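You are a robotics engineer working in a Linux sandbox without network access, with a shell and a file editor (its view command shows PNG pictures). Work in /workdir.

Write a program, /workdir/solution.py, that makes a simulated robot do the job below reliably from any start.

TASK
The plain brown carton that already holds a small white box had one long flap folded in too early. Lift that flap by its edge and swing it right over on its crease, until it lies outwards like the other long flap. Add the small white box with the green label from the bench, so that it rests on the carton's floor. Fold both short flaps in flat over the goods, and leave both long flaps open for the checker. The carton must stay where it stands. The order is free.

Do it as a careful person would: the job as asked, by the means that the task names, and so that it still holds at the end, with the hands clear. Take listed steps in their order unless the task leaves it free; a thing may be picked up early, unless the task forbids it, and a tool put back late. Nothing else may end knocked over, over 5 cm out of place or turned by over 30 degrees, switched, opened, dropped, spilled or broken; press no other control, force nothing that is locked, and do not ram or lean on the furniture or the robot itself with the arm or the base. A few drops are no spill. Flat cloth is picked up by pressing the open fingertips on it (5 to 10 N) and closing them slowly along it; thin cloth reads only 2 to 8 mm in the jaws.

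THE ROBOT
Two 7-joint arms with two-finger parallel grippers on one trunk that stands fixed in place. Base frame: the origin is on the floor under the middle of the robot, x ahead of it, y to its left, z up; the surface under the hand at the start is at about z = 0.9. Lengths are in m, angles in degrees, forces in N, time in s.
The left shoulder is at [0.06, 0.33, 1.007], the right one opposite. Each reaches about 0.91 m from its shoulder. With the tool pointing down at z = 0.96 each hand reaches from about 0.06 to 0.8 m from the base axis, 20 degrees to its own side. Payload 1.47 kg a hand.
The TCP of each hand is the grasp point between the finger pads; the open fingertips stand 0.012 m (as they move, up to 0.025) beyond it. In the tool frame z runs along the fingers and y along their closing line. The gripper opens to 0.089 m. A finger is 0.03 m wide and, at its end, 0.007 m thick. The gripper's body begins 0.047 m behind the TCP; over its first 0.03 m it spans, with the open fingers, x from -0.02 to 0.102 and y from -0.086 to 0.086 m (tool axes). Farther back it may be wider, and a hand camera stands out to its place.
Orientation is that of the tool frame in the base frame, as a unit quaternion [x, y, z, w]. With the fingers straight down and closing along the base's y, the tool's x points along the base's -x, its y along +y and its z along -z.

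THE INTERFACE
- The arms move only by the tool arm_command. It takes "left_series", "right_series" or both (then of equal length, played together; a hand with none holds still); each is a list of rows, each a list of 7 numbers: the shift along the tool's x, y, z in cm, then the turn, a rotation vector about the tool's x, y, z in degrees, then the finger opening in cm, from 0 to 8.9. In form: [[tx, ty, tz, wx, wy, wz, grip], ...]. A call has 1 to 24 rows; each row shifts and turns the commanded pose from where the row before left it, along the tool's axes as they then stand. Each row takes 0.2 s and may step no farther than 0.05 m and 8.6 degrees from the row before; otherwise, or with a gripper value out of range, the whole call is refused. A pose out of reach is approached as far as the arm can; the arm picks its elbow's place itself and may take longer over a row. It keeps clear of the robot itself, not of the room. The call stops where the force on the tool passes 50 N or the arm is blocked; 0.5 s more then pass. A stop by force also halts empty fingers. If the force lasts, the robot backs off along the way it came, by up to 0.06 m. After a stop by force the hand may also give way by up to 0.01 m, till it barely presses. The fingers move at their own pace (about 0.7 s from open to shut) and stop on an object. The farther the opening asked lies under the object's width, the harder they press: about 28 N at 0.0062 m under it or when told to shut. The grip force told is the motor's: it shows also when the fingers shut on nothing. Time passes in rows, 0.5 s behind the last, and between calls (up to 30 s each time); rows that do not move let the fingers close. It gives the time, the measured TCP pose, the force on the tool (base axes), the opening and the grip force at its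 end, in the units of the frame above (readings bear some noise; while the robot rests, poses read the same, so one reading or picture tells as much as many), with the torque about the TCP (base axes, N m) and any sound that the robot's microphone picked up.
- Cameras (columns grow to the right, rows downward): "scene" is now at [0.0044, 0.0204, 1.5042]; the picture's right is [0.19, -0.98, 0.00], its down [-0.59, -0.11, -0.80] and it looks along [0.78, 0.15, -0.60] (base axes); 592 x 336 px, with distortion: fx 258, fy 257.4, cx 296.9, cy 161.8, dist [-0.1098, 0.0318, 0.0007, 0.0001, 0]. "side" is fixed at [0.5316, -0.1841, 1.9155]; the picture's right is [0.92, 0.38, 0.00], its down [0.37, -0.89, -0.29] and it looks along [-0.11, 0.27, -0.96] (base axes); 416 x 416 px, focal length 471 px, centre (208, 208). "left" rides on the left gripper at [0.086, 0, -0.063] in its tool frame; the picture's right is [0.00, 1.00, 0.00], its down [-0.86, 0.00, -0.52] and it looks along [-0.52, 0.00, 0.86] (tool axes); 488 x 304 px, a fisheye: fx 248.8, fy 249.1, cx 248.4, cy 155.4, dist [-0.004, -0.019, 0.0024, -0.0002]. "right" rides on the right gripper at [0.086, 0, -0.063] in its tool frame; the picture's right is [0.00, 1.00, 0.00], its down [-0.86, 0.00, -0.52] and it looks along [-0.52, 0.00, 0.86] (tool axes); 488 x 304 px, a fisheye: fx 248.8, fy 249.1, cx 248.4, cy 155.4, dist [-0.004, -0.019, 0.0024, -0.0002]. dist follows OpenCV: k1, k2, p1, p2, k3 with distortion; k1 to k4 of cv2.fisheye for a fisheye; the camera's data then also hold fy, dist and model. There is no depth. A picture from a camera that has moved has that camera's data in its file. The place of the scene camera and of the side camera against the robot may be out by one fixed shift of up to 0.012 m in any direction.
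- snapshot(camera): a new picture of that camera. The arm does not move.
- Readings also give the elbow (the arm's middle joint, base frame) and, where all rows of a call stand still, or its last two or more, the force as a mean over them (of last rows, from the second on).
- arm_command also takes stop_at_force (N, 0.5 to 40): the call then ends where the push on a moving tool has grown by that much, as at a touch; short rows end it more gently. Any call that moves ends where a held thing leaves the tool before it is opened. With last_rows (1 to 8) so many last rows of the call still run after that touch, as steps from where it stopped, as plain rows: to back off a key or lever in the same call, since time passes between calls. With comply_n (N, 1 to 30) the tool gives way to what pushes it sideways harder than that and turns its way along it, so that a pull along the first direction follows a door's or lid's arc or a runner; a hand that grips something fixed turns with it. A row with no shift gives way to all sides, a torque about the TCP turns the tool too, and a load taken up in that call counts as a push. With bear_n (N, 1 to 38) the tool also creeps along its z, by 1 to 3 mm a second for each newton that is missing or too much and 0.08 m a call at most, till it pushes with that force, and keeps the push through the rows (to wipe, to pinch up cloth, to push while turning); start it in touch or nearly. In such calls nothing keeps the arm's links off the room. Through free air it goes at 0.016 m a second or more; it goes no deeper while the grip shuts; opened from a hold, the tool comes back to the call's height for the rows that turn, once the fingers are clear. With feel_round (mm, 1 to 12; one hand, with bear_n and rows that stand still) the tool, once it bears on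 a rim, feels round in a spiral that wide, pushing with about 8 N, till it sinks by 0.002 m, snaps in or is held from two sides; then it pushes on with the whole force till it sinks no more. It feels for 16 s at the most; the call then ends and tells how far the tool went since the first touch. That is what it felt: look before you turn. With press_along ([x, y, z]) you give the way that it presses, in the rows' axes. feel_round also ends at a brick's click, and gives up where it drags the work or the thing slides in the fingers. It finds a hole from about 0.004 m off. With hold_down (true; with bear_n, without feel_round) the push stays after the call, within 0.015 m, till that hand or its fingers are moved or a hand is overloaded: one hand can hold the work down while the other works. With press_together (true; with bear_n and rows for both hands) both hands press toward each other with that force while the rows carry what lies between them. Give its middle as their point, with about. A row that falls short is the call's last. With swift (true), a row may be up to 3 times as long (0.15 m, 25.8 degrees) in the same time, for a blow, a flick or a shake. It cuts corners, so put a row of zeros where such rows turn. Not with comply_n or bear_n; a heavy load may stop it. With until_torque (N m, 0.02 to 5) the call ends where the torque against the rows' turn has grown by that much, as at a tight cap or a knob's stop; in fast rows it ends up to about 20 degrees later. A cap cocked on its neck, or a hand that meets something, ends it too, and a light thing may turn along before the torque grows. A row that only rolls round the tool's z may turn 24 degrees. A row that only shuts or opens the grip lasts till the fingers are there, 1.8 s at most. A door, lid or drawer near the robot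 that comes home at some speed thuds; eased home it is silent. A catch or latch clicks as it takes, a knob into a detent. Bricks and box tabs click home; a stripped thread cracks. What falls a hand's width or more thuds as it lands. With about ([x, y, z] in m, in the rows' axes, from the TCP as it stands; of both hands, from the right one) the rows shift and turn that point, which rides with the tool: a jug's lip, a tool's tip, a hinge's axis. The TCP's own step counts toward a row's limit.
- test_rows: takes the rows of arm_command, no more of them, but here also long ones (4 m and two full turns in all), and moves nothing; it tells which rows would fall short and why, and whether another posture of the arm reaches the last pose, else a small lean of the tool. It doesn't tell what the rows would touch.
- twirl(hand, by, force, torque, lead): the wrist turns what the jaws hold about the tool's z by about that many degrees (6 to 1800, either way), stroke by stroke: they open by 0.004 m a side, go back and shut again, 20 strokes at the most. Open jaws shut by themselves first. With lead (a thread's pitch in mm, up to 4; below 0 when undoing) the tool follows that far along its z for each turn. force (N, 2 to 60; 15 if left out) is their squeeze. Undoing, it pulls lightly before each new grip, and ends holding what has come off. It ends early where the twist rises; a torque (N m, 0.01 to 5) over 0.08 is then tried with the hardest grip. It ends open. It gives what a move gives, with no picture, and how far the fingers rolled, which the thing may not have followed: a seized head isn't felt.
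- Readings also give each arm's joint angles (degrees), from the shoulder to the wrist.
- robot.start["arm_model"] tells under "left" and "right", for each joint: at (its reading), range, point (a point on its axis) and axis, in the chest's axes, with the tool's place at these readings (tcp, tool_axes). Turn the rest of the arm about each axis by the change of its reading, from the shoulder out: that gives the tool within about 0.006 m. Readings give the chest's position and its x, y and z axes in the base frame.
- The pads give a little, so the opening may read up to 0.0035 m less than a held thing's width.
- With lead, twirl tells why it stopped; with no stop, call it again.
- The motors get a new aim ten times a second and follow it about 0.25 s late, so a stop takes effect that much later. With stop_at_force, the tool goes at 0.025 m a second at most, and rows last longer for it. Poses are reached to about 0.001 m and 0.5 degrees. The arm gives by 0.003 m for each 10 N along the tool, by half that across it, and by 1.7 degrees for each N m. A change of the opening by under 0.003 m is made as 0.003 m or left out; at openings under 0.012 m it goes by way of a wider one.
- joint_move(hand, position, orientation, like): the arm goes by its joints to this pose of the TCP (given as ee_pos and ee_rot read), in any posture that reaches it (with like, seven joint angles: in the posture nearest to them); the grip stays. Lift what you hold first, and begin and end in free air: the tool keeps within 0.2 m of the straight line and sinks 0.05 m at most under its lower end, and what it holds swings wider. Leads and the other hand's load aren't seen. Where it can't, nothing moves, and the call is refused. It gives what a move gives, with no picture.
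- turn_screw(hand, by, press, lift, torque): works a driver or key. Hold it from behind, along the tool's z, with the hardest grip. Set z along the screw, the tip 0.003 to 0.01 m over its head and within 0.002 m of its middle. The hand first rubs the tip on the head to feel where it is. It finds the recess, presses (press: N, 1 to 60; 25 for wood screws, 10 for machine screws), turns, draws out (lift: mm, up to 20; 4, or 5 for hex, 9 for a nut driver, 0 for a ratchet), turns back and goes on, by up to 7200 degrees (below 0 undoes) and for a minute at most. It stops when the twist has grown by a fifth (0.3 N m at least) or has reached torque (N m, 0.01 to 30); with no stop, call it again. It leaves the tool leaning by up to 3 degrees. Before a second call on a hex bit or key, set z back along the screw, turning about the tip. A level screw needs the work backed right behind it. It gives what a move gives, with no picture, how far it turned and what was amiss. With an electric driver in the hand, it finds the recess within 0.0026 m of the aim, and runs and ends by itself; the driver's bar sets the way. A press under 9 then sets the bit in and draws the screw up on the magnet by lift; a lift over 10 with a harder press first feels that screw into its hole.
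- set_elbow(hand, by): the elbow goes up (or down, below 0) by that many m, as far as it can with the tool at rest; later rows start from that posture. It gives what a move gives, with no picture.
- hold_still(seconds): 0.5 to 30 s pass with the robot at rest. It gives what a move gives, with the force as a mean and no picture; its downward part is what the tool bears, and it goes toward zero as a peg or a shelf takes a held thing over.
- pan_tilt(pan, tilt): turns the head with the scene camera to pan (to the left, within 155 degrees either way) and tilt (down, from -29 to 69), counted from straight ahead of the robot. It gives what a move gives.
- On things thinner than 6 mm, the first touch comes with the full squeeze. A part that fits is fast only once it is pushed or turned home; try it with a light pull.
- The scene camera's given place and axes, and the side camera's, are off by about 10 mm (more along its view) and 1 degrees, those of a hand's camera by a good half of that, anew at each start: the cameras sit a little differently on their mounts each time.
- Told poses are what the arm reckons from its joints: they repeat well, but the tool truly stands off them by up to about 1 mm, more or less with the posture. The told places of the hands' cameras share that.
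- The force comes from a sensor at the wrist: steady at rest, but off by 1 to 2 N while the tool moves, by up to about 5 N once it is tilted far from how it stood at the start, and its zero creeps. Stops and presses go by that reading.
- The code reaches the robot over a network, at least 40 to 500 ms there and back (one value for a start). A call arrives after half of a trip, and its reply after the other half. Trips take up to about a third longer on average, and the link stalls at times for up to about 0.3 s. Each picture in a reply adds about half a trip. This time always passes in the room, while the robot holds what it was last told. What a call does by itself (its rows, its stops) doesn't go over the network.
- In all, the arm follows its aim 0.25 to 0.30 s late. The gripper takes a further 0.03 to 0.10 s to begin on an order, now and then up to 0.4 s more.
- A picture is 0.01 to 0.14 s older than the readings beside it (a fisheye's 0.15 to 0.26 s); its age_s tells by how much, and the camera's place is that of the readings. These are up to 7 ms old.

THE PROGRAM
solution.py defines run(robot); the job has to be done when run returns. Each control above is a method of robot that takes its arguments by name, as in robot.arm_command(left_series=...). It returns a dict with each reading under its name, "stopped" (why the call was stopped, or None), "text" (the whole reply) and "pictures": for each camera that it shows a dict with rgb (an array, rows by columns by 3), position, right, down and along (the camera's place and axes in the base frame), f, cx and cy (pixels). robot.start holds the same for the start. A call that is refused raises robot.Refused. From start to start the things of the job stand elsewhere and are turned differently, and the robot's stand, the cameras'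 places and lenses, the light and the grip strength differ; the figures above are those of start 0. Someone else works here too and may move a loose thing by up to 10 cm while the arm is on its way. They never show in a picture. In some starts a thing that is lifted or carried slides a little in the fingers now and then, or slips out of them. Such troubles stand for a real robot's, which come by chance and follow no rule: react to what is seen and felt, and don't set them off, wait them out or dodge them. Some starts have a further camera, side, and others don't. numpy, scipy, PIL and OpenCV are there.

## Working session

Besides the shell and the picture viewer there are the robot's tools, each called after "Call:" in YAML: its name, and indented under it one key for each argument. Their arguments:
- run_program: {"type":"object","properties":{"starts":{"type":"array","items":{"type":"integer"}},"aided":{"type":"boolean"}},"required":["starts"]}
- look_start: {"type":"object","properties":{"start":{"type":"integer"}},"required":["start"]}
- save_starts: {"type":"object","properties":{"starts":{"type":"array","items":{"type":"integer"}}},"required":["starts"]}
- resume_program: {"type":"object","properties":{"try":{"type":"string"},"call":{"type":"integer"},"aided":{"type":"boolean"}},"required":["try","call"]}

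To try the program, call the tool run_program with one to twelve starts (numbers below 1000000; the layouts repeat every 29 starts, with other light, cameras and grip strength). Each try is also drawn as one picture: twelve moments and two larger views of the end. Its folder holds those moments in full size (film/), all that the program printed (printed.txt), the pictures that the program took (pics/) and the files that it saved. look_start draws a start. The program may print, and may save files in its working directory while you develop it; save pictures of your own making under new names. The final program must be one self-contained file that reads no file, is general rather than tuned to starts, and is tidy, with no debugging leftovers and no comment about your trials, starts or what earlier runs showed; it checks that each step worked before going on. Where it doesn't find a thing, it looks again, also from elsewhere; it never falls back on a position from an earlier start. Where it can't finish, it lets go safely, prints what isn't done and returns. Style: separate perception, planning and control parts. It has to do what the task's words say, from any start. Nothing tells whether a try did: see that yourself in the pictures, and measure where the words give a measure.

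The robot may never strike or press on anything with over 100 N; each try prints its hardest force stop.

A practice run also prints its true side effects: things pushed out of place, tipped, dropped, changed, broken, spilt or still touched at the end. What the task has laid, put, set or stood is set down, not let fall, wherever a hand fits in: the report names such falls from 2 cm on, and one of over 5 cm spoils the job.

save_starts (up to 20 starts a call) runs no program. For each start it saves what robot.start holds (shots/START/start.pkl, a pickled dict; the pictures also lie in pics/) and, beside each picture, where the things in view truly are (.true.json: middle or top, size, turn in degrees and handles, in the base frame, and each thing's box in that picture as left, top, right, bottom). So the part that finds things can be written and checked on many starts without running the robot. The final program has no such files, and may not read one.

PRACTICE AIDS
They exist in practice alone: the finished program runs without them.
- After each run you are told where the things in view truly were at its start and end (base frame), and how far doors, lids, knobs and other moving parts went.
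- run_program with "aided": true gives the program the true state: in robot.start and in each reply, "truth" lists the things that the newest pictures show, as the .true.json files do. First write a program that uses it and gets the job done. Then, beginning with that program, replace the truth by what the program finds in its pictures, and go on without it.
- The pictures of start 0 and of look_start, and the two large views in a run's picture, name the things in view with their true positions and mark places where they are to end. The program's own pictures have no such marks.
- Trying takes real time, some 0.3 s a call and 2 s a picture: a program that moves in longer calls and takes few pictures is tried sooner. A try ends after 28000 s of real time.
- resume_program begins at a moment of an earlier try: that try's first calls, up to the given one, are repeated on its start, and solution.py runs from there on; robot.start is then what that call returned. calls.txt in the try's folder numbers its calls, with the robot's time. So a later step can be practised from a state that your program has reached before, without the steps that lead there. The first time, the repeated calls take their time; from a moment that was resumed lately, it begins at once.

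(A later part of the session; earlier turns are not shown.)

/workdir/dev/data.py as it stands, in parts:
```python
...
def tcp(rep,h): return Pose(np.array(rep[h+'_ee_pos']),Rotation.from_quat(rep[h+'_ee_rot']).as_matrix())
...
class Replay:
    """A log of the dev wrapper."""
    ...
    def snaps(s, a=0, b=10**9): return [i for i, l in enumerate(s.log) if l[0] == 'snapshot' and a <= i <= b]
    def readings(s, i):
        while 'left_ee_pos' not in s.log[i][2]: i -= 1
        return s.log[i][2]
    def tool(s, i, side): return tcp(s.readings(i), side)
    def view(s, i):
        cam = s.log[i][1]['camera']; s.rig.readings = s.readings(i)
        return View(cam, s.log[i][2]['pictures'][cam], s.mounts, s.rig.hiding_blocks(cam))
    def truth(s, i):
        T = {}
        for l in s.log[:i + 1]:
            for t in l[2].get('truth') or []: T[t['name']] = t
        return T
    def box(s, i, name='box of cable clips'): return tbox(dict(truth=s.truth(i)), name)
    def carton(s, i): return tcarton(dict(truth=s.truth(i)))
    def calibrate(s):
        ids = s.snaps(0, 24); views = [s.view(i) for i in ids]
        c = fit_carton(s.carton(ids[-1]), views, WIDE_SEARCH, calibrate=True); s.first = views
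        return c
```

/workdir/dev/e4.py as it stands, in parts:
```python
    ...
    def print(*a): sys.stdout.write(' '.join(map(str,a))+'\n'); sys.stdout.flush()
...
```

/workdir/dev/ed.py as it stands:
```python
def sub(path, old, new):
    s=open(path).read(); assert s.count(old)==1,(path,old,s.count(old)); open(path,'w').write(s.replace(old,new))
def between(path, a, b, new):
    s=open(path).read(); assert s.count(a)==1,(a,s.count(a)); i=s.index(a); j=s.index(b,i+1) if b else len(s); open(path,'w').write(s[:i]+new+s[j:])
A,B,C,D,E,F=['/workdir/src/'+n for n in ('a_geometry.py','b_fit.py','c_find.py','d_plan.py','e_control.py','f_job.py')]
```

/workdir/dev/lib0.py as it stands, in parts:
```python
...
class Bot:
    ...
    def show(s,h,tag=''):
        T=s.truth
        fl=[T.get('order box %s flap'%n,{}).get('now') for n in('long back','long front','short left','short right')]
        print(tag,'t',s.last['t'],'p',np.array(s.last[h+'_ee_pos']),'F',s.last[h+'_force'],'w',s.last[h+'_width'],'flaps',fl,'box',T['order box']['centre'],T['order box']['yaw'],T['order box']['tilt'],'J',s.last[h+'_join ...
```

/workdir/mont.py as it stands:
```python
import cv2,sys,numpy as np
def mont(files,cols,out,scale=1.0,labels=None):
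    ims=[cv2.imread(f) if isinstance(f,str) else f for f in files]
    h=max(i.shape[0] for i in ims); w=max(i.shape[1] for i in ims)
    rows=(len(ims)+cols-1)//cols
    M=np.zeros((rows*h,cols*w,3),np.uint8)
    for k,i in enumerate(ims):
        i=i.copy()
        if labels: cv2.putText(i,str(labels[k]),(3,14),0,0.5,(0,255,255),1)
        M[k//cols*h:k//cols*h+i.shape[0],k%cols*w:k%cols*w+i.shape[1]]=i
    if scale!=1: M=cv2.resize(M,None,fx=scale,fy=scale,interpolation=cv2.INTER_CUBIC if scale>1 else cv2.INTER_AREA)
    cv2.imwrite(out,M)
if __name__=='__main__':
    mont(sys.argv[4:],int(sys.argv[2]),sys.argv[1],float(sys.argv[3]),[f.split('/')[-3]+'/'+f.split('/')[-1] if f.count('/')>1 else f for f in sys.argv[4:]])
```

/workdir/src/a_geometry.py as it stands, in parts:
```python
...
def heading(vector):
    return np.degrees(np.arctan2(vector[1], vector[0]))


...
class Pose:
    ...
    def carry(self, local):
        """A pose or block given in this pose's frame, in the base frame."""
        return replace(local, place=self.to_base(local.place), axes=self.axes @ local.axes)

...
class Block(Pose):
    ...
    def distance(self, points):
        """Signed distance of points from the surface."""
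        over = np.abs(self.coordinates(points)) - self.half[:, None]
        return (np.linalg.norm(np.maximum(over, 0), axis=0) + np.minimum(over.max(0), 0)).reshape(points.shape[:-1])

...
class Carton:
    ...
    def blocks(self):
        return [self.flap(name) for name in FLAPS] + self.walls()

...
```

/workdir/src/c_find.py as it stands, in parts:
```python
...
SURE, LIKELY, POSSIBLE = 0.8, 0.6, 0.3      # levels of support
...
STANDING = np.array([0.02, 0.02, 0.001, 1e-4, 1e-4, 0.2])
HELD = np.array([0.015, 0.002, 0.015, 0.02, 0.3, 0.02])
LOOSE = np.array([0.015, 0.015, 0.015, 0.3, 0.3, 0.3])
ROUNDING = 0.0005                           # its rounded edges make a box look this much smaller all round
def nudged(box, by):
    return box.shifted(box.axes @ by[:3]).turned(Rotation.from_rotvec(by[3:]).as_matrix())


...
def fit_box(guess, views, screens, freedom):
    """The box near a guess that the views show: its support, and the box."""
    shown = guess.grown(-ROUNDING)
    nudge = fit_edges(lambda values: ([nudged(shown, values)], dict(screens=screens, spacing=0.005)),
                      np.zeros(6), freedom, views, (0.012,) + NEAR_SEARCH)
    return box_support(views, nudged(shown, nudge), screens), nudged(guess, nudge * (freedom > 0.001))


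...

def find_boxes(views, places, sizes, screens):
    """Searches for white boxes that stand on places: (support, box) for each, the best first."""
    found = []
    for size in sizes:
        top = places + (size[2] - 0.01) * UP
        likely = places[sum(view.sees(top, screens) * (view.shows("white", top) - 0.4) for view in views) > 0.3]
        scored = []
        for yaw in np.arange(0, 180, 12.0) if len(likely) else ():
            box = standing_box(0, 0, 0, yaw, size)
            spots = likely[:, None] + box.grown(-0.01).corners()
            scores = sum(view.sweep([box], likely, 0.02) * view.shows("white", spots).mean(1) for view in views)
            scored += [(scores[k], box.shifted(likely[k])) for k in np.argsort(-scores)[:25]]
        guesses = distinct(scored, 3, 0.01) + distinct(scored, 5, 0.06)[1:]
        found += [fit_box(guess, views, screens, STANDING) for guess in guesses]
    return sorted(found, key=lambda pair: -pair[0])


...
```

Call:
run_program:
  starts: [10,22,0,1,2,3]
  aided: true

```text
start 10: the program ran to its end; ended at 320 s after 163 calls; force stops 0; side effects: bench ware tipped; bench carton front was changed; picture: runs/009_start10/film.png
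truly, at the start (base frame, m): order box long back flap middle [0.576, -0.08, 1.023], turned to 21.6 degrees (shut 0.0, open 190.0); box of cable clips middle [0.47, 0.481, 0.925], turned 91.0 degrees; order box inside top [0.53, -0.08, 0.904], turned -90.0 degrees; order box short left flap middle [0.53, 0.061, 1.036], turned to 125.0 degrees (shut 0.0, open 190.0); order box short right flap middle [0.53, -0.221, 1.036], turned to 125.0 degrees (shut 0.0, open 190.0); order box long front flap middle [0.407, -0.08, 1.007], turned to 180.5 degrees (shut 0.0, open 190.0); box of wood screws middle [0.53, -0.14, 0.934], turned -90.0 degrees; order box middle [0.53, -0.08, 0.953], turned -90.0 degrees
truly, at the end (base frame, m): order box long back flap middle [0.644, -0.087, 1.005], turned to 183.8 degrees (shut 0.0, open 190.0); box of cable clips middle [0.535, -0.044, 0.949], turned -76.0 degrees; order box inside top [0.522, -0.095, 0.904], turned -86.0 degrees; order box short left flap middle [0.516, -0.017, 1.005], turned to 2.3 degrees (shut 0.0, open 190.0); order box short right flap middle [0.527, -0.173, 1.004], turned to 1.5 degrees (shut 0.0, open 190.0); order box long front flap middle [0.399, -0.103, 1.001], turned to 190.0 degrees (shut 0.0, open 190.0); staple gun lever middle [0.548, 0.456, 1.032], turned to -0.0 degrees (shut 0.0, open 22.0); box of wood screws middle [0.526, -0.156, 0.934], turned -86.0 degrees; staple gun magazine slider middle [0.529, 0.334, 0.916], slid to 0.0 (shut 0.0, open 0.09); staple gun middle [0.545, 0.436, 0.961], turned -99.0 degrees; order box middle [0.522, -0.095, 0.953], turned -86.0 degrees; stretch film dispenser middle [0.669, 0.263, 0.936], turned -52.0 degrees; tape gun middle [0.638, -0.386, 0.933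], turned -112.0 degrees
truly, parts that move: order box long back flap turns from 0 (shut) to 190 (open) degrees: 21.6 at the start, 21.6 to 183.8 on the way, 183.8 at the end; order box short left flap turns from 0 (shut) to 190 (open) degrees: 125 at the start, 2.3 to 125.1 on the way, 2.3 at the end; order box short right flap turns from 0 (shut) to 190 (open) degrees: 125 at the start, 1.5 to 125.4 on the way, 1.5 at the end; order box long front flap turns from 0 (shut) to 190 (open) degrees: 180.5 at the start, 180.5 to 190 on the way, 190 at the end; staple gun lever turns from 0 (shut) to 22 (open) degrees: -0 at the start, -0 to -0 on the way, -0 at the end; staple gun magazine slider slides from 0 (shut) to 90 (open) mm: 0 at the start, 0 to 0 on the way, 0 at the end; tape gun tape roll turns from 0 (shut) to 360 (open) degrees: 0.1 at the start, 0.1 to 0.1 on the way, 0.1 at the end; tape gun pressure roller turns from 0 (shut) to 360 (open) degrees: -0 at the start, -0 to -0 on the way, -0 at the end
Trying again: the box can't be set down.
Not done: folding in the short flaps (the carton doesn't look as it should).

start 22: the program ran to its end; ended at 315 s after 153 calls; force stops 0; side effects: none; picture: runs/009_start22/film.png
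truly, at the start (base frame, m): order box long back flap middle [0.676, -0.03, 1.023], turned to 21.6 degrees (shut 0.0, open 190.0); box of cable clips middle [0.499, 0.203, 0.925], turned 76.0 degrees; order box short left flap middle [0.63, 0.111, 1.036], turned to 125.0 degrees (shut 0.0, open 190.0); order box short right flap middle [0.63, -0.171, 1.036], turned to 125.0 degrees (shut 0.0, open 190.0); order box long front flap middle [0.507, -0.03, 1.007], turned to 180.5 degrees (shut 0.0, open 190.0); order box middle [0.63, -0.03, 0.953], turned -90.0 degrees; box of wood screws middle [0.63, -0.09, 0.934], turned -90.0 degrees
truly, at the end (base frame, m): order box long back flap middle [0.753, -0.03, 1.008], turned to 179.7 degrees (shut 0.0, open 190.0); box of cable clips middle [0.624, 0.023, 0.929], turned 37.0 degrees; order box short left flap middle [0.63, 0.048, 1.004], turned to 1.7 degrees (shut 0.0, open 190.0); order box short right flap middle [0.63, -0.108, 1.004], turned to 1.0 degrees (shut 0.0, open 190.0); order box long front flap middle [0.507, -0.03, 1.007], turned to 180.9 degrees (shut 0.0, open 190.0); staple gun lever middle [0.648, 0.506, 1.032], turned to -0.0 degrees (shut 0.0, open 22.0); staple gun magazine slider middle [0.629, 0.384, 0.916], slid to 0.0 (shut 0.0, open 0.09)
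truly, parts that move: order box long back flap turns from 0 (shut) to 190 (open) degrees: 21.6 at the start, 21.6 to 179.7 on the way, 179.7 at the end; order box short left flap turns from 0 (shut) to 190 (open) degrees: 125 at the start, 1.7 to 125.1 on the way, 1.7 at the end; order box short right flap turns from 0 (shut) to 190 (open) degrees: 125 at the start, 1 to 125.1 on the way, 1 at the end; order box long front flap turns from 0 (shut) to 190 (open) degrees: 180.5 at the start, 180.5 to 180.9 on the way, 180.9 at the end; staple gun lever turns from 0 (shut) to 22 (open) degrees: -0 at the start, -0 to -0 on the way, -0 at the end; staple gun magazine slider slides from 0 (shut) to 90 (open) mm: 0 at the start, 0 to 0 on the way, 0 at the end; tape gun tape roll turns from 0 (shut) to 360 (open) degrees: 0.1 at the start, 0.1 to 0.1 on the way, 0.1 at the end; tape gun pressure roller turns from 0 (shut) to 360 (open) degrees: -0 at the start, -0 to -0 on the way, -0 at the end
Trying again: the box was moved.
Trying again: the box isn't held.
Done.

start 0: the program ran to its end; ended at 230 s after 110 calls; force stops 0; side effects: none; picture: runs/009_start0/film.png
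truly, at the start (base frame, m): order box long back flap middle [0.576, -0.08, 1.023], turned to 21.6 degrees (shut 0.0, open 190.0); box of cable clips middle [0.317, 0.426, 0.925], turned 129.0 degrees; order box inside top [0.53, -0.08, 0.904], turned -90.0 degrees; order box short left flap middle [0.53, 0.061, 1.036], turned to 125.0 degrees (shut 0.0, open 190.0); order box short right flap middle [0.53, -0.221, 1.036], turned to 125.0 degrees (shut 0.0, open 190.0); order box long front flap middle [0.407, -0.08, 1.007], turned to 180.5 degrees (shut 0.0, open 190.0); box of wood screws middle [0.53, -0.14, 0.934], turned -90.0 degrees; order box middle [0.53, -0.08, 0.953], turned -90.0 degrees; tape gun middle [0.638, -0.386, 0.933], turned -112.0 degrees
truly, at the end (base frame, m): order box long back flap middle [0.653, -0.08, 1.007], turned to 180.5 degrees (shut 0.0, open 190.0); box of cable clips middle [0.531, -0.026, 0.929], turned 120.0 degrees; order box inside top [0.53, -0.08, 0.904], turned -90.0 degrees; order box short left flap middle [0.53, -0.002, 1.005], turned to 2.7 degrees (shut 0.0, open 190.0); order box short right flap middle [0.53, -0.158, 1.004], turned to 1.1 degrees (shut 0.0, open 190.0); order box long front flap middle [0.407, -0.08, 1.007], turned to 180.9 degrees (shut 0.0, open 190.0); staple gun lever middle [0.548, 0.456, 1.032], turned to -0.0 degrees (shut 0.0, open 22.0); staple gun magazine slider middle [0.529, 0.334, 0.916], slid to 0.0 (shut 0.0, open 0.09); box of wood screws middle [0.53, -0.14, 0.934], turned -90.0 degrees; staple gun middle [0.545, 0.436, 0.961], turned -99.0 degrees; order box middle [0.53, -0.08, 0.953], turned -90.0 degrees; stretch film dispenser middle [0.669, 0.263, 0.936], turned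 -52.0 degrees; tape gun middle [0.638, -0.386, 0.933], turned -112.0 degrees
truly, parts that move: order box long back flap turns from 0 (shut) to 190 (open) degrees: 21.6 at the start, 21.6 to 180.5 on the way, 180.5 at the end; order box short left flap turns from 0 (shut) to 190 (open) degrees: 125 at the start, 2.7 to 125.1 on the way, 2.7 at the end; order box short right flap turns from 0 (shut) to 190 (open) degrees: 125 at the start, 1.1 to 125.1 on the way, 1.1 at the end; order box long front flap turns from 0 (shut) to 190 (open) degrees: 180.5 at the start, 180.5 to 180.9 on the way, 180.9 at the end; staple gun lever turns from 0 (shut) to 22 (open) degrees: -0 at the start, -0 to -0 on the way, -0 at the end; staple gun magazine slider slides from 0 (shut) to 90 (open) mm: 0 at the start, 0 to 0 on the way, 0 at the end; tape gun tape roll turns from 0 (shut) to 360 (open) degrees: 0.1 at the start, 0.1 to 0.1 on the way, 0.1 at the end; tape gun pressure roller turns from 0 (shut) to 360 (open) degrees: -0 at the start, -0 to -0 on the way, -0 at the end
Done.

start 1: the program ran to its end; ended at 228 s after 112 calls; force stops 0; side effects: none; picture: runs/009_start1/film.png
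truly, at the start (base frame, m): order box long back flap middle [0.626, -0.13, 1.023], turned to 21.6 degrees (shut 0.0, open 190.0); box of cable clips middle [0.335, 0.129, 0.925], turned -85.0 degrees; order box inside top [0.58, -0.13, 0.904], turned -90.0 degrees; order box short left flap middle [0.58, 0.011, 1.036], turned to 125.0 degrees (shut 0.0, open 190.0); order box short right flap middle [0.58, -0.271, 1.036], turned to 125.0 degrees (shut 0.0, open 190.0); order box long front flap middle [0.457, -0.13, 1.007], turned to 180.5 degrees (shut 0.0, open 190.0); order box middle [0.58, -0.13, 0.953], turned -90.0 degrees; box of wood screws middle [0.58, -0.19, 0.934], turned -90.0 degrees; staple gun magazine slider middle [0.579, 0.284, 0.916], slid to 0.0 (shut 0.0, open 0.09)
truly, at the end (base frame, m): order box long back flap middle [0.703, -0.13, 1.007], turned to 180.4 degrees (shut 0.0, open 190.0); box of cable clips middle [0.577, -0.077, 0.929], turned 60.0 degrees; order box short left flap middle [0.58, -0.052, 1.004], turned to 1.7 degrees (shut 0.0, open 190.0); order box short right flap middle [0.58, -0.208, 1.004], turned to 1.4 degrees (shut 0.0, open 190.0); order box long front flap middle [0.457, -0.13, 1.007], turned to 180.9 degrees (shut 0.0, open 190.0); staple gun lever middle [0.598, 0.406, 1.032], turned to -0.0 degrees (shut 0.0, open 22.0); box of wood screws middle [0.58, -0.19, 0.934], turned -90.0 degrees; staple gun magazine slider middle [0.579, 0.284, 0.916], slid to 0.0 (shut 0.0, open 0.09); staple gun middle [0.595, 0.386, 0.961], turned -99.0 degrees; order box middle [0.58, -0.13, 0.953], turned -90.0 degrees
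truly, parts that move: order box long back flap turns from 0 (shut) to 190 (open) degrees: 21.6 at the start, 21.6 to 180.4 on the way, 180.4 at the end; order box short left flap turns from 0 (shut) to 190 (open) degrees: 125 at the start, 1.7 to 125.1 on the way, 1.7 at the end; order box short right flap turns from 0 (shut) to 190 (open) degrees: 125 at the start, 1.4 to 125.1 on the way, 1.4 at the end; order box long front flap turns from 0 (shut) to 190 (open) degrees: 180.5 at the start, 180.5 to 180.9 on the way, 180.9 at the end; staple gun magazine slider slides from 0 (shut) to 90 (open) mm: 0 at the start, 0 to 0 on the way, 0 at the end; staple gun lever turns from 0 (shut) to 22 (open) degrees: -0 at the start, -0 to -0 on the way, -0 at the end; tape gun tape roll turns from 0 (shut) to 360 (open) degrees: 0.1 at the start, 0.1 to 0.1 on the way, 0.1 at the end; cable reel first socket flap turns from 0 (shut) to 95 (open) degrees: 0 at the start, 0 to 0 on the way, 0 at the end
Done.

start 2: the program ran to its end; ended at 286 s after 133 calls; force stops 0; side effects: none; picture: runs/009_start2/film.png
truly, at the start (base frame, m): order box long back flap middle [0.626, -0.13, 1.023], turned to 21.6 degrees (shut 0.0, open 190.0); box of cable clips middle [0.489, 0.336, 0.925], turned 24.0 degrees; order box inside top [0.58, -0.13, 0.904], turned -90.0 degrees; order box short left flap middle [0.58, 0.011, 1.036], turned to 125.0 degrees (shut 0.0, open 190.0); order box short right flap middle [0.58, -0.271, 1.036], turned to 125.0 degrees (shut 0.0, open 190.0); order box long front flap middle [0.457, -0.13, 1.007], turned to 180.5 degrees (shut 0.0, open 190.0); box of wood screws middle [0.58, -0.19, 0.934], turned -90.0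 degrees; order box middle [0.58, -0.13, 0.953], turned -90.0 degrees
truly, at the end (base frame, m): order box long back flap middle [0.703, -0.13, 1.008], turned to 180.4 degrees (shut 0.0, open 190.0); box of cable clips middle [0.577, -0.075, 0.929], turned 127.0 degrees; order box inside top [0.58, -0.13, 0.904], turned -90.0 degrees; order box short left flap middle [0.58, -0.052, 1.004], turned to 1.4 degrees (shut 0.0, open 190.0); order box short right flap middle [0.58, -0.208, 1.005], turned to 2.2 degrees (shut 0.0, open 190.0); order box long front flap middle [0.457, -0.13, 1.007], turned to 180.9 degrees (shut 0.0, open 190.0); staple gun lever middle [0.598, 0.406, 1.032], turned to -0.0 degrees (shut 0.0, open 22.0); box of wood screws middle [0.58, -0.19, 0.934], turned -90.0 degrees; staple gun magazine slider middle [0.579, 0.284, 0.916], slid to 0.0 (shut 0.0, open 0.09); staple gun middle [0.595, 0.386, 0.961], turned -99.0 degrees; order box middle [0.58, -0.13, 0.953], turned -90.0 degrees
truly, parts that move: order box long back flap turns from 0 (shut) to 190 (open) degrees: 21.6 at the start, 21.6 to 180.4 on the way, 180.4 at the end; order box short left flap turns from 0 (shut) to 190 (open) degrees: 125 at the start, 1.4 to 125.1 on the way, 1.4 at the end; order box short right flap turns from 0 (shut) to 190 (open) degrees: 125 at the start, 2.2 to 125.1 on the way, 2.2 at the end; order box long front flap turns from 0 (shut) to 190 (open) degrees: 180.5 at the start, 180.5 to 180.9 on the way, 180.9 at the end; staple gun lever turns from 0 (shut) to 22 (open) degrees: -0 at the start, -0 to -0 on the way, -0 at the end; staple gun magazine slider slides from 0 (shut) to 90 (open) mm: 0 at the start, 0 to 0 on the way, 0 at the end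; tape gun tape roll turns from 0 (shut) to 360 (open) degrees: 0.1 at the start, 0.1 to 0.1 on the way, 0.1 at the end; cable reel first socket flap turns from 0 (shut) to 95 (open) degrees: 0 at the start, 0 to 0 on the way, 0 at the end
Trying again: there is no way for the box as it is held.
Done.

start 3: the program ran to its end; ended at 234 s after 107 calls; force stops 0; side effects: none; picture: runs/009_start3/film.png
truly, at the start (base frame, m): order box long back flap middle [0.576, -0.08, 1.023], turned to 21.6 degrees (shut 0.0, open 190.0); box of cable clips middle [0.285, 0.066, 0.925], turned 69.0 degrees; order box inside top [0.53, -0.08, 0.904], turned -90.0 degrees; order box short left flap middle [0.53, 0.061, 1.036], turned to 125.0 degrees (shut 0.0, open 190.0); order box short right flap middle [0.53, -0.221, 1.036], turned to 125.0 degrees (shut 0.0, open 190.0); order box long front flap middle [0.407, -0.08, 1.007], turned to 180.5 degrees (shut 0.0, open 190.0); order box middle [0.53, -0.08, 0.953], turned -90.0 degrees; staple gun magazine slider middle [0.529, 0.334, 0.916], slid to 0.0 (shut 0.0, open 0.09); staple gun lever middle [0.548, 0.456, 1.032], turned to -0.0 degrees (shut 0.0, open 22.0); stretch film dispenser middle [0.669, 0.263, 0.936], turned -52.0 degrees; box of wood screws middle [0.53, -0.14, 0.934], turned -90.0 degrees
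truly, at the end (base frame, m): order box long back flap middle [0.653, -0.08, 1.007], turned to 180.7 degrees (shut 0.0, open 190.0); box of cable clips middle [0.535, -0.025, 0.929], turned -135.0 degrees; order box inside top [0.53, -0.08, 0.904], turned -90.0 degrees; order box short left flap middle [0.53, -0.002, 1.004], turned to 1.0 degrees (shut 0.0, open 190.0); order box short right flap middle [0.53, -0.158, 1.005], turned to 2.2 degrees (shut 0.0, open 190.0); order box long front flap middle [0.407, -0.08, 1.007], turned to 181.0 degrees (shut 0.0, open 190.0); staple gun lever middle [0.548, 0.456, 1.032], turned to -0.0 degrees (shut 0.0, open 22.0); box of wood screws middle [0.53, -0.14, 0.934], turned -90.0 degrees; staple gun magazine slider middle [0.529, 0.334, 0.916], slid to 0.0 (shut 0.0, open 0.09); staple gun middle [0.545, 0.436, 0.961], turned -99.0 degrees; order box middle [0.53, -0.08, 0.953], turned -90.0 degrees; tape gun middle [0.638, -0.386, 0.933], turned -112.0 degrees; stretch film dispenser middle [0.669, 0.263, 0.936], turned -52.0 degrees; tape gun tape roll middle [0.498, -0.538, 0.928], turned to 0.1 degrees (shut 0.0, open 360.0)
truly, parts that move: order box long back flap turns from 0 (shut) to 190 (open) degrees: 21.6 at the start, 21.6 to 180.7 on the way, 180.7 at the end; order box short left flap turns from 0 (shut) to 190 (open) degrees: 125 at the start, 1 to 125.1 on the way, 1 at the end; order box short right flap turns from 0 (shut) to 190 (open) degrees: 125 at the start, 2.2 to 125.1 on the way, 2.2 at the end; order box long front flap turns from 0 (shut) to 190 (open) degrees: 180.5 at the start, 180.5 to 181 on the way, 181 at the end; staple gun magazine slider slides from 0 (shut) to 90 (open) mm: 0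 at the start, 0 to 0 on the way, 0 at the end; staple gun lever turns from 0 (shut) to 22 (open) degrees: -0 at the start, -0 to -0 on the way, -0 at the end; tape gun tape roll turns from 0 (shut) to 360 (open) degrees: 0.1 at the start, 0.1 to 0.1 on the way, 0.1 at the end; tape gun pressure roller turns from 0 (shut) to 360 (open) degrees: -0 at the start, -0 to -0 on the way, -0 at the end
Done.
```

```bash
cd /workdir && cat > dev/show.sh <<'EOF'
#!/bin/sh
# show.sh run [from-pattern] [lines]
sed -n "/${2:-plan_move}/,\$p" /workdir/runs/$1/out.txt | grep -v "plan_carry -> \[" | sed -e 's/ tilt0//g; s/ h50//g; s/(0\.[0-9]s)//; s/stopped in row/row/; s/the force on the tool changed by as muc/force/' | cut -c1-${W:-200} | head -${3:-60}
EOF
chmod +x dev/show.sh; dev/show.sh 009_start10 plan_move 62; echo; grep -B8 -A3 "no way" runs/009_start2/out.txt | cut -c1-220; grep -A8 "left the tool" runs/009_start22/out.txt | cut -c1-200
```

```text
#51 plan_move -> Move(left Grip([-0.0183, -0.002, 0.014] z[0.2, 0.21, -0.96] o0.089 c6.0) P([0.468, 0.501, 0.935] y-89 z[0.21, -0.2, -0.96]) relay=Box([0.388, 0.476, 0.925] y-89)) (10.3s)
#51 t98 > take_box Move(left Grip([-0.0183, -0.002, 0.014] z[0.2, 0.21, -0.96] o0.089 c6.0) P([0.468, 0.501, 0.935] y-89 z[0.21, -0.2, -0.96]) relay=Box([0.388, 0.476, 0.925] y-89))
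  #54 track_box -> [0.895, Box([0.4696, 0.4812, 0.925] y-89)]   TRUE [0.47, 0.481, 0.925] y91.0
  #57 track_box -> [0.911, Box([0.4702, 0.4802, 0.925] y-89)]   TRUE [0.47, 0.481, 0.925] y91.0
  #60 track_box -> [0.939, Box([0.4707, 0.4805, 0.925] y-88)]   TRUE [0.47, 0.481, 0.925] y91.0
#62 t128 > put_box Grip([-0.018, -0.0015, 0.0141] z[0.21, 0.2, -0.96] o0.089 c6.0) Packing Box([0.388, 0.476, 0.925] y-89)
    #64 track_box -> [0.958, Box([0.4723, 0.4785, 0.931] y-88 tilt4)]   TRUE [0.472, 0.48, 0.932] y92.0 tilt4
  #64 check_hold -> Grip([-0.0195, -0.0012, 0.0186] z[0.21, 0.13, -0.97] o0.089 c6.0)   TRUE [0.472, 0.48, 0.932] y92.0 tilt4
    #67 track_box -> [0.959, Box([0.3881, 0.4756, 0.94] y-88)]   TRUE [0.388, 0.477, 0.941] y91.0
  #67 check_hold -> Grip([-0.0196, -0.0011, 0.0187] z[0.21, 0.13, -0.97] o0.089 c6.0)   TRUE [0.388, 0.477, 0.941] y91.0
      #69 STOP left row 13 (left hand): force [0.3866, 0.4998, 0.9381] [0.7, -0.3, 0.3] 0.0678 []
  #69 follow -> False P([0.387, 0.5, 0.938] y-89 z[0.14, -0.21, -0.97]) wanted P([0.386, 0.499, 0.931] y-89 z[0.14, -0.21, -0.97])
    #71 track_box -> [0.952, Box([0.3883, 0.4768, 0.9238] y-88)]   TRUE [0.388, 0.478, 0.925] y91.0
  #71 check_hold -> Grip([-0.0194, -0.0012, 0.019] z[0.21, 0.14, -0.97] o0.089 c6.0)   TRUE [0.388, 0.478, 0.925] y91.0
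#71 t139 > let_go
#73 t143 > seek_box
  #73 t143 > inspect [0.388, 0.477, 0.924]
    #79 find_boxes -> [[0.888, Box([0.3873, 0.4784, 0.925] y91)], [0.888, Box([0.3873, 0.4784, 0.925] y91)], [0.881, Box([0.3873, 0.4784, 0.925] y91)]..18] (1.1s)  TRUE [0.388, 0.478, 0.925] y91.0
#79 plan_move -> Move(left Grip([0.0, 0.0, 0.0187] z[0.0, 0.0, -1.0] o0.089 c0.0) P([0.387, 0.478, 0.944] y-89 z[0.0, 0.0, -1.0]) relay=None) (6.4s)
#79 t152 > take_box Move(left Grip([0.0, 0.0, 0.0187] z[0.0, 0.0, -1.0] o0.089 c0.0) P([0.387, 0.478, 0.944] y-89 z[0.0, 0.0, -1.0]) relay=None)
  #83 track_box -> [0.818, Box([0.3876, 0.4756, 0.925] y-89)]   TRUE [0.388, 0.478, 0.925] y91.0
  #86 track_box -> [0.981, Box([0.3879, 0.4773, 0.925] y-89)]   TRUE [0.388, 0.478, 0.925] y91.0
  #89 track_box -> [0.953, Box([0.3886, 0.4776, 0.925] y-88)]   TRUE [0.388, 0.478, 0.925] y91.0
#91 t181 > put_box Grip([0.0003, 0.0008, 0.0187] z[0.0, 0.0, -1.0] o0.089 c0.0) Packing None
    #93 track_box -> [0.976, Box([0.3879, 0.4776, 0.933] y-89 tilt1)]   TRUE [0.388, 0.479, 0.935] y91.0
  #93 check_hold -> Grip([-0.001, 0.0004, 0.0205] z[0.0, 0.0, -1.0] o0.089 c0.0)   TRUE [0.388, 0.479, 0.935] y91.0
    #97 track_box -> [0.191, Box([0.5229, -0.0384, 0.9725] y59)]   TRUE [0.506, -0.07, 0.983] y-120.0 tilt45
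  #97 check_hold -> Grip([-0.001, 0.0004, 0.0205] z[0.0, 0.0, -1.0] o0.089 c0.0)   TRUE [0.506, -0.07, 0.983] y-120.0 tilt45
      #98 STOP left row 4 (left hand): forceh [0.531, -0.0258, 0.9886] [-0.4, 0.4, -1.2] 0.064 []
  #98 follow -> False P([0.531, -0.026, 0.989] y60 z[0.0, 0.0, -1.0]) wanted P([0.53, -0.027, 0.965] y59 z[-0.0, 0.01, -1.0])
    #100 track_box -> [0.195, Box([0.5269, -0.0309, 0.9961] y60 tilt15)]   TRUE [0.505, -0.071, 0.984] y-120.0 tilt47
  #100 check_hold -> Grip([-0.001, 0.0004, 0.0205] z[0.0, 0.0, -1.0] o0.089 c0.0)   TRUE [0.505, -0.071, 0.984] y-120.0 tilt47
    #103 track_box -> [0.161, Box([0.5194, -0.0423, 0.9906] y60 tilt2)]   TRUE [0.505, -0.071, 1.003] y-120.0 tilt47
  #103 check_hold -> Grip([-0.001, 0.0004, 0.0205] z[0.0, 0.0, -1.0] o0.089 c0.0)   TRUE [0.505, -0.071, 1.003] y-120.0 tilt47
      #104 STOP left row 10 (left hand): force [0.5301, -0.0265, 0.9839] [-0.3, 1.1, -0.7] 0.064 []
  #104 follow -> False P([0.53, -0.026, 0.984] y60 z[-0.0, 0.01, -1.0]) wanted P([0.53, -0.027, 0.965] y59 z[-0.0, 0.01, -1.0])
    #106 track_box -> [0.209, Box([0.5259, -0.0319, 0.9689] y60 tilt16)]   TRUE [0.504, -0.071, 0.979] y-120.0 tilt47
  #106 check_hold -> Grip([-0.001, 0.0004, 0.0205] z[0.0, 0.0, -1.0] o0.089 c0.0)   TRUE [0.504, -0.071, 0.979] y-120.0 tilt47
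    #109 track_box -> [0.208, Box([0.5204, -0.0409, 0.9942] y60 tilt13)]   TRUE [0.504, -0.071, 0.999] y-120.0 tilt47
  #109 check_hold -> Grip([-0.001, 0.0004, 0.0205] z[0.0, 0.0, -1.0] o0.089 c0.0)   TRUE [0.504, -0.071, 0.999] y-120.0 tilt47
      #110 STOP left row 10 (left hand): force [0.5297, -0.0266, 0.9829] [0.1, 0.5, -1.2] 0.064 []
  #110 follow -> False P([0.53, -0.027, 0.983] y59 z[-0.01, 0.0, -1.0]) wanted P([0.53, -0.027, 0.965] y59 z[-0.0, 0.01, -1.0])
    #112 track_box -> [0.228, Box([0.5266, -0.0285, 0.9687] y59 tilt17)]   TRUE [0.503, -0.071, 0.979] y-120.0 tilt48
  #112 check_hold -> Grip([-0.001, 0.0004, 0.0205] z[0.0, 0.0, -1.0] o0.089 c0.0)   TRUE [0.503, -0.071, 0.979] y-120.0 tilt48
    #115 track_box -> [0.200, Box([0.5234, -0.0334, 1.0014] y59 tilt5)]   TRUE [0.504, -0.071, 0.999] y-120.0 tilt48
  #115 check_hold -> Grip([-0.001, 0.0004, 0.0205] z[0.0, 0.0, -1.0] o0.089 c0.0)   TRUE [0.504, -0.071, 0.999] y-120.0 tilt48
      #116 STOP left row 6 (left hand): forceh [0.5301, -0.0268, 0.9824] [-0.2, 0.4, -1.0] 0.064 []
  #116 follow -> False P([0.53, -0.027, 0.982] y59 z[-0.01, 0.0, -1.0]) wanted P([0.53, -0.027, 0.965] y59 z[-0.0, 0.01, -1.0])
    #118 track_box -> [0.189, Box([0.5224, -0.0364, 0.9572] y60 tilt4)]   TRUE [0.504, -0.071, 0.979] y-120.0 tilt49
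  #118 check_hold -> Grip([-0.001, 0.0004, 0.0205] z[0.0, 0.0, -1.0] o0.089 c0.0)   TRUE [0.504, -0.071, 0.979] y-120.0 tilt49
    #121 track_box -> [0.187, Box([0.522, -0.037, 0.9804] y60 tilt3)]   TRUE [0.503, -0.071, 0.999] y-120.0 tilt49
  #121 check_hold -> Grip([-0.001, 0.0004, 0.0205] z[0.0, 0.0, -1.0] o0.089 c0.0)   TRUE [0.503, -0.071, 0.999] y-120.0 tilt49
      #122 STOP left row 10 (left hand): force [0.5308, -0.0274, 0.9807] [-0.5, 0.3, -1.2] 0.064 []
  #122 follow -> False P([0.531, -0.027, 0.981] y59 z[0.0, 0.01, -1.0]) wanted P([0.53, -0.027, 0.965] y59 z[-0.0, 0.01, -1.0])
    #124 track_box -> [0.488, Box([0.5216, -0.0437, 0.9508] y59 tilt3)]   TRUE [0.505, -0.07, 0.979] y-121.0 tilt51
  #124 check_hold -> Grip([-0.001, 0.0004, 0.0205] z[0.0, 0.0, -1.0] o0.089 c0.0)   TRUE [0.505, -0.07, 0.979] y-121.0 tilt51
  !! put_box: the box can't be set down
#125 t232 > let_go
      #126 STOP left row 15 (left hand): force [0.5311, -0.0262, 0.9777] [-0.5, 2.4, 0.0] 0.064 []
  #126 follow -> False P([0.531, -0.026, 0.978] y59 z[0.0, 0.0, -1.0]) wanted P([0.531, -0.027, 0.961] y59 z[0.0, 0.0, -1.0])
#128 t239 > seek_box
  #128 t239 > inspect [0.531, -0.026, 0.961]

#51 plan_move -> Move(left Grip([-0.0102, -0.0, 0.0166] z[-0.41, 0.0, -0.91] o0.089 c2.0) P([0.492, 0.336, 0.944] y-156 z[0.37, 0.17, -0.91]) relay=None) (6.7s)
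#51 t99 > take_box Move(left Grip([-0.0102, -0.0, 0.0166] z[-0.41, 0.0, -0.91] o0.089 c2.0) P([0.492, 0.336, 0.944] y-156 z[0.37, 0.17, -0.91]) relay=None)
  #54 track_box -> [0.991, Box([0.4895, 0.3349, 0.925] y-156 tilt0 h50)] (0.1s)  TRUE [0.489, 0.336, 0.925] y24.0 tilt0
  #57 track_box -> [0.985, Box([0.4897, 0.3355, 0.925] y-156 tilt0 h50)] (0.0s)  TRUE [0.489, 0.336, 0.925] y24.0 tilt0
  #60 track_box -> [0.894, Box([0.4907, 0.3354, 0.925] y-156 tilt0 h50)] (0.1s)  TRUE [0.489, 0.336, 0.925] y24.0 tilt0
#62 t125 > put_box Grip([-0.0093, 0.0005, 0.0169] z[-0.41, 0.0, -0.91] o0.089 c2.0) Packing None
    #64 track_box -> [0.992, Box([0.4879, 0.334, 0.9366] y-156 tilt6 h50)] (0.1s)  TRUE [0.489, 0.336, 0.935] y24.0 tilt0
  #64 check_hold -> Grip([-0.0112, 0.0003, 0.0152] z[-0.49, -0.0, -0.87] o0.089 c2.0) (0.1s)  TRUE [0.489, 0.336, 0.935] y24.0 tilt0
  !! put_box: there is no way for the box as it is held
#64 t126 > let_go
      #65 STOP left stopped in row 8 (left hand): the force on the tool changed by as much [0.4921, 0.3359, 0.9445] [0.4, 0.1, 0.7] 0.0645 []
  #65 follow -> False (0.0s)P([0.492, 0.336, 0.944] y-156 z[0.37, 0.16, -0.91]) wanted P([0.492, 0.336, 0.939] y-156 z[0.37, 0.16, -0.91])
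      #80 STOP right stopped in row 10 (right hand): the held thing left the tool; the comm [0.4325, 0.1382, 1.021] [-0.1, 0.5, 0.5] 0.0528 []
  #80 follow -> False (0.0s)P([0.432, 0.138, 1.021] y-110 z[0.14, 0.38, -0.91]) wanted P([0.639, 0.026, 1.074] y-143 z[0.33, 0.24, -0.91])
    !! check_hold: the box isn't held
  !! put_box: the box isn't held
#82 t162 > let_go
#84 t165 > seek_box
  #84 t165 > inspect [0.433, 0.133, 0.999]
    #92 find_boxes -> [[0.934, Box([0.4315, 0.1581, 0.925] y72 tilt0 h50)], [0.572, Box([0.3208, -0.0092, 0.9325] y89 tilt0 h65)], [0.566, Box([0.4255, 0.1596, 0.9325] y72 tilt0 h65)]..20] (1.7s)  TRU
  #92 plan_carry -> [P([0.432, 0.158, 0.955] y-108 z[0.0, 0.0, -1.0]), P([0.432, 0.158, 0.959] y-108 z[0.0, 0.0, -1.0]), P([0.432, 0.158, 0.959] y-108 z[0.0, 0.0, -1.0])..26] (0.2s)
```

```bash
cd /workdir && cat > dev/t24.py <<'EOF'
from data import *
run=sys.argv[1]; a,b=int(sys.argv[2]),int(sys.argv[3]); R=Replay(run); R.calibrate(); ims=[]
for i in range(a,b+1):
    name,kw,rep=R.log[i]
    if name=='arm_command':
        side='left' if 'left_series' in kw else 'right'; t=tcp(rep,side)
        T=[t_ for t_ in rep.get('truth') or [] if 'clips' in t_['name']]
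        print(i,'t',rep['t'],side,len(kw[side+'_series']),t.place,round(heading(-t.axes[:,0])),rep[side+'_force'],rep[side+'_width'],rep[side+'_grip_force'],(rep['stopped'] or '')[:50],[(x['centre'],x['yaw'],x['tilt']) for x in T],list(rep.get('pictures') or []),[l for l in rep['text'].split('\n') if 'heard' in l])
    if name=='snapshot' and len(ims)<6:
        v=R.view(i); ims.append(cv2.resize(v.picture['rgb'][...,::-1],(610,380)))
while len(ims)%3: ims.append(ims[0]*0)
cv2.imwrite('v/a.png',np.vstack([np.hstack(ims[k:k+3]) for k in range(0,len(ims),3)]))
EOF
timeout 300 python3 -u dev/t24.py 009_start10 89 100; ls runs/009_start10/film
```

```text
90 t 179.5 left 1 [0.388 0.478 0.944] -89 [0.3, -0.5, 0.9] 0.064 28.1  [([0.388, 0.479, 0.925], 91.0, 0)] [] []
91 t 180.6 left 2 [0.387 0.478 0.954] -89 [0.3, 0.6, -1.3] 0.064 28.0  [([0.388, 0.479, 0.935], 91.0, 0)] [] []
94 t 188.7 left 24 [0.35  0.096 1.075] 155 [0.1, 0.4, -0.6] 0.064 27.9  [([0.393, 0.076, 1.034], -25.0, 0)] [] []
95 t 193.2 left 18 [ 0.532 -0.026  0.989] 59 [-0.7, 3.0, 2.1] 0.064 28.1  [([0.505, -0.07, 0.983], -120.0, 45)] [] []
98 t 197.0 left 7 [ 0.531 -0.026  0.989] 60 [-0.4, 0.4, -1.2] 0.064 27.8 stopped in row 4 (left hand): the force on the too [([0.505, -0.071, 0.983], -120.0, 47)] [] []
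00_0s.png
01_15s.png
02_35s.png
03_60s.png
04_75s.png
05_98s.png
06_128s.png
07_163s.png
08_193s.png
09_245s.png
10_293s.png
11_320s.png
```

View /workdir/v/a.png

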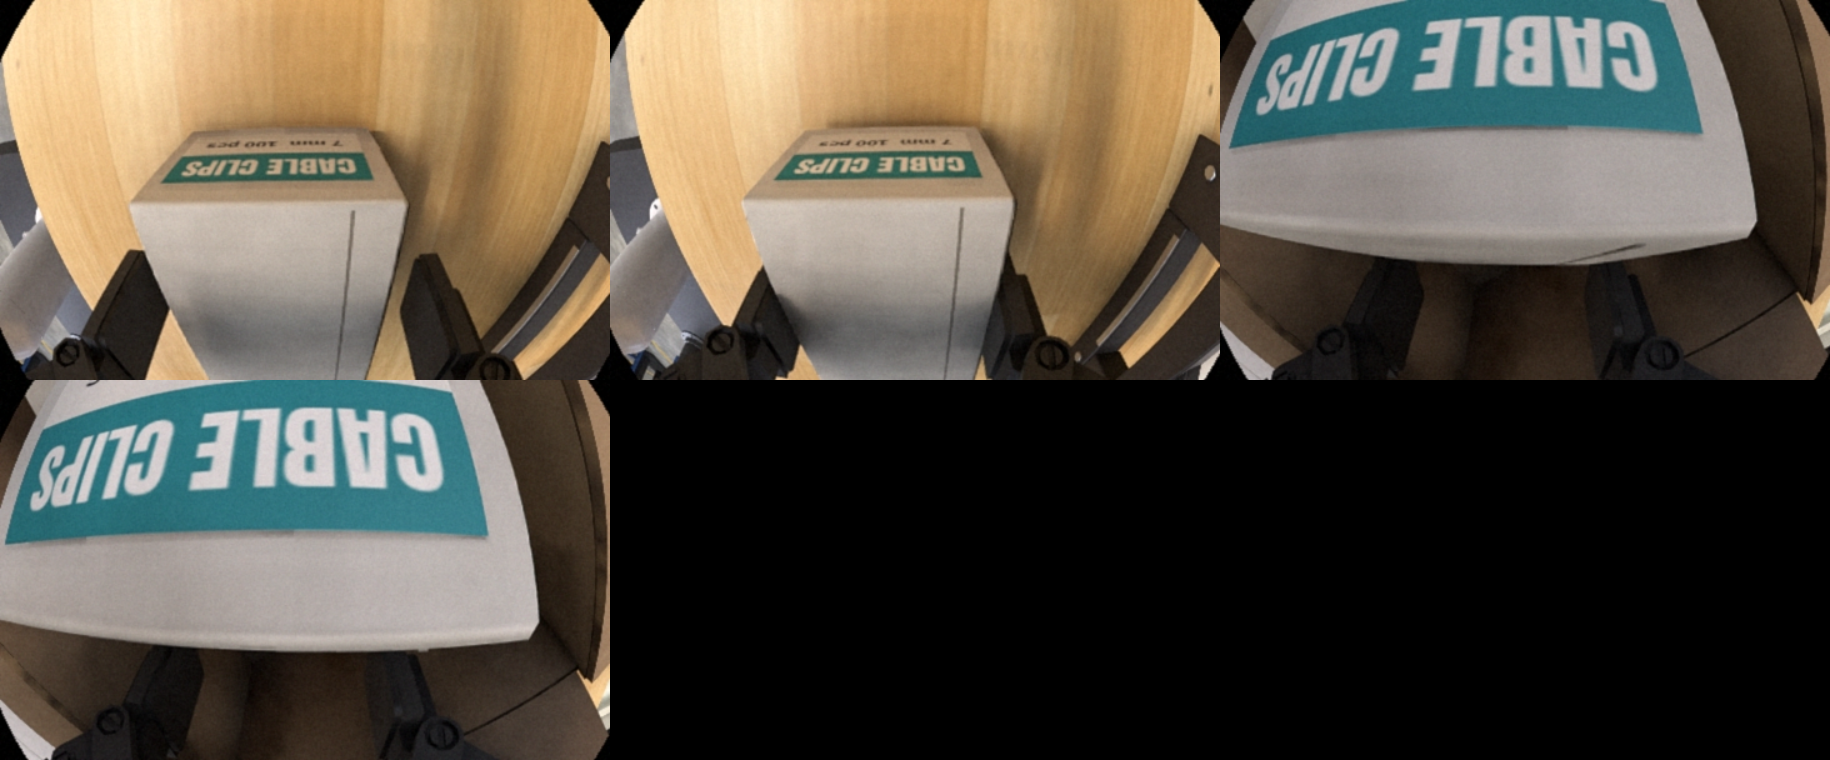

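```bash
cd /workdir && python3 - <<'EOF'
exec(open('/workdir/dev/ed.py').read())
sub(C,'''HELD = np.array([0.015, 0.002, 0.015, 0.02, 0.3, 0.02])
''','''STEADY = np.array([0.004, 0.002, 0.004, 0.01, 0.01, 0.01])
SLIDING = np.array([0.015, 0.002, 0.015, 0.02, 0.3, 0.02])
''')
sub(C,'''def find_boxes(''','''def find_held(known, pads, views, screens):
    """The box between the pads (a point). It may have slid and pivoted there."""
    best = fit_box(known, views, screens, STEADY)
    if best[0] > SURE:
        return best
    guesses = [nudged(known, np.array([x, 0, z, 0, np.radians(pitch), 0]))
               for x, z, pitch in product(np.arange(-0.048, 0.05, 0.016), (0.012, 0, -0.012, -0.024), (0, -22, 22, -45, 45))]
    fits = [fit_box(guess, views, screens, SLIDING) for guess in guesses if guess.distance(pads) < 0.02]
    slid = max(fits, key=lambda pair: pair[0] * (pair[1].distance(pads) < 0.02))
    return slid if slid[0] > best[0] + 0.12 else best


def find_boxes(''')
EOF
cat > dev/t25.py <<'EOF'
from data import *
rng=np.random.default_rng(0)
def tfull(R,i):
    t=R.truth(i)['box of cable clips']; return t
for run in sys.argv[1:]:
    R=Replay(run); R.calibrate(); print(run)
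    for i in R.snaps(50):
        v=R.view(i)
        if v.name=='scene': continue
        rep=R.readings(i)
        if not (0.06<rep[v.name+'_width']<0.07 and rep[v.name+'_grip_force']>10): continue
        t=tfull(R,i); tool=R.tool(i,v.name); b=R.box(i)
        scr=R.carton(i).blocks()+[R.box(i,'box of wood screws')]
        out=[]
        if t['tilt']>20: known=[tool.carry(Block(np.array([0,0,0.02]),np.diag([-1.,1,-1]),b.half))]
        else: known=[b]+[nudged(b,np.array([x,0,z,0,p,0])) for x,z,p in ((0.01,0.005,0),(-0.03,0.012,0.2),(0.035,0.01,-0.4))]
        for k in known:
            t0=time.time(); s,f=find_held(k,tool.place,[v],scr)
            out.append('%.2f d%s t%.0f %.1fs'%(s,(1000*tool.axes.T@(f.place-b.place)).round().astype(int).tolist(),np.degrees(np.arccos(abs(f.axes[2,2]))),time.time()-t0))
        print(' ',i,'z%.3f tilt%d'%(b.place[2],t['tilt']),' | '.join(out))
EOF
timeout 560 python3 -u dev/t25.py 009_start10 009_start2 009_start22 009_start1
```

```text
009_start10
  64 z0.932 tilt4 0.89 d[-1, 0, 1] t0 0.1s | 0.92 d[-1, 0, 1] t2 3.7s | 0.92 d[-1, 0, 1] t2 2.1s | 0.92 d[-1, 0, 1] t2 5.8s
  67 z0.941 tilt0 0.96 d[-1, 0, 1] t0 0.1s | 0.96 d[-1, 0, 1] t0 0.0s | 0.96 d[-1, 0, 1] t0 2.4s | 0.96 d[-1, 0, 1] t0 5.5s
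  71 z0.925 tilt0 0.96 d[-1, 0, 1] t0 0.1s | 0.96 d[-1, 0, 1] t0 0.0s | 0.96 d[-20, 0, -1] t31 1.9s | 0.96 d[-1, 0, 1] t0 3.4s
  93 z0.935 tilt0 0.97 d[-1, 0, 2] t0 0.0s | 0.97 d[-1, 0, 2] t0 0.0s | 0.97 d[-1, 0, 2] t1 2.2s | 0.97 d[-1, 0, 2] t1 4.6s
  97 z0.983 tilt45 0.94 d[0, 0, 0] t45 3.5s
  100 z0.984 tilt47 0.65 d[-1, -1, 0] t47 4.0s
  103 z1.003 tilt47 0.70 d[-15, 1, 12] t45 2.9s
  106 z0.979 tilt47 0.63 d[0, -1, 0] t47 3.4s
  109 z0.999 tilt47 0.67 d[-1, -1, 1] t47 3.6s
  112 z0.979 tilt48 0.67 d[-17, -1, 8] t41 3.5s
  115 z0.999 tilt48 0.65 d[0, -1, 1] t48 3.2s
  118 z0.979 tilt49 0.67 d[-18, 0, 6] t39 2.9s
  121 z0.999 tilt49 0.68 d[-18, -1, 6] t39 2.9s
  124 z0.979 tilt51 0.55 d[-61, 0, 37] t48 2.9s
009_start2
  64 z0.935 tilt0 0.99 d[-1, 1, -2] t6 4.2s | 0.81 d[2, 0, -2] t0 0.0s | 0.99 d[-1, 1, -2] t6 3.3s | 0.99 d[-1, 1, -2] t6 3.1s
  87 z0.935 tilt0 0.98 d[0, -2, 3] t0 0.1s | 0.99 d[0, -2, 3] t1 3.4s | 0.99 d[-1, -2, 3] t1 3.9s | 0.99 d[-1, -2, 3] t1 2.0s
  91 z1.055 tilt1 0.99 d[1, 1, 3] t0 0.1s | 0.99 d[1, 1, 3] t0 3.8s | 0.99 d[1, 1, 3] t0 8.4s | 0.99 d[1, 1, 3] t0 3.4s
  96 z0.930 tilt1 0.97 d[1, 1, 3] t0 2.7s | 0.97 d[1, 1, 3] t0 2.5s | 0.97 d[1, 1, 3] t0 4.2s | 0.97 d[1, 1, 3] t0 3.7s
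009_start22
  79 z0.935 tilt0 0.88 d[-1, 1, 0] t0 0.1s | 0.80 d[2, -1, -5] t0 0.0s | 0.94 d[-2, 1, -3] t7 3.7s | 0.94 d[-2, 1, -3] t7 2.6s
  108 z0.935 tilt0 0.93 d[-1, 1, 1] t0 3.1s | 0.93 d[-1, 1, 1] t0 0.0s | 0.93 d[-1, 1, 1] t0 2.8s | 0.93 d[-1, 1, 1] t0 2.5s
  111 z1.035 tilt11 0.97 d[0, 1, 1] t11 2.2s | 0.97 d[0, 1, 1] t11 2.6s | 0.97 d[0, 1, 1] t11 2.5s | 0.97 d[0, 1, 1] t11 1.8s
  116 z0.929 tilt0 0.93 d[0, 1, 1] t0 0.1s | 0.81 d[10, -1, -5] t0 0.0s | 0.92 d[0, 1, 1] t0 2.3s | 0.92 d[0, 1, 1] t0 1.9s
009_start1
  67 z0.936 tilt0 0.86 d[-1, -1, 2] t0 0.1s | 0.86 d[-1, -1, 2] t1 3.7s | 0.86 d[-1, -1, 2] t1 3.2s | 0.86 d[-1, -1, 2] t1 2.6s
  71 z0.954 tilt1 0.94 d[-2, 2, 1] t0 0.1s | 0.94 d[-2, 2, 1] t0 0.0s | 0.95 d[-2, 2, 1] t0 3.0s | 0.95 d[-2, 2, 1] t0 2.5s
  75 z0.929 tilt0 0.90 d[-2, 2, 1] t0 0.1s | 0.90 d[-2, 2, 1] t0 3.4s | 0.90 d[-2, 2, 1] t0 3.0s | 0.90 d[-2, 2, 1] t0 1.9s
```

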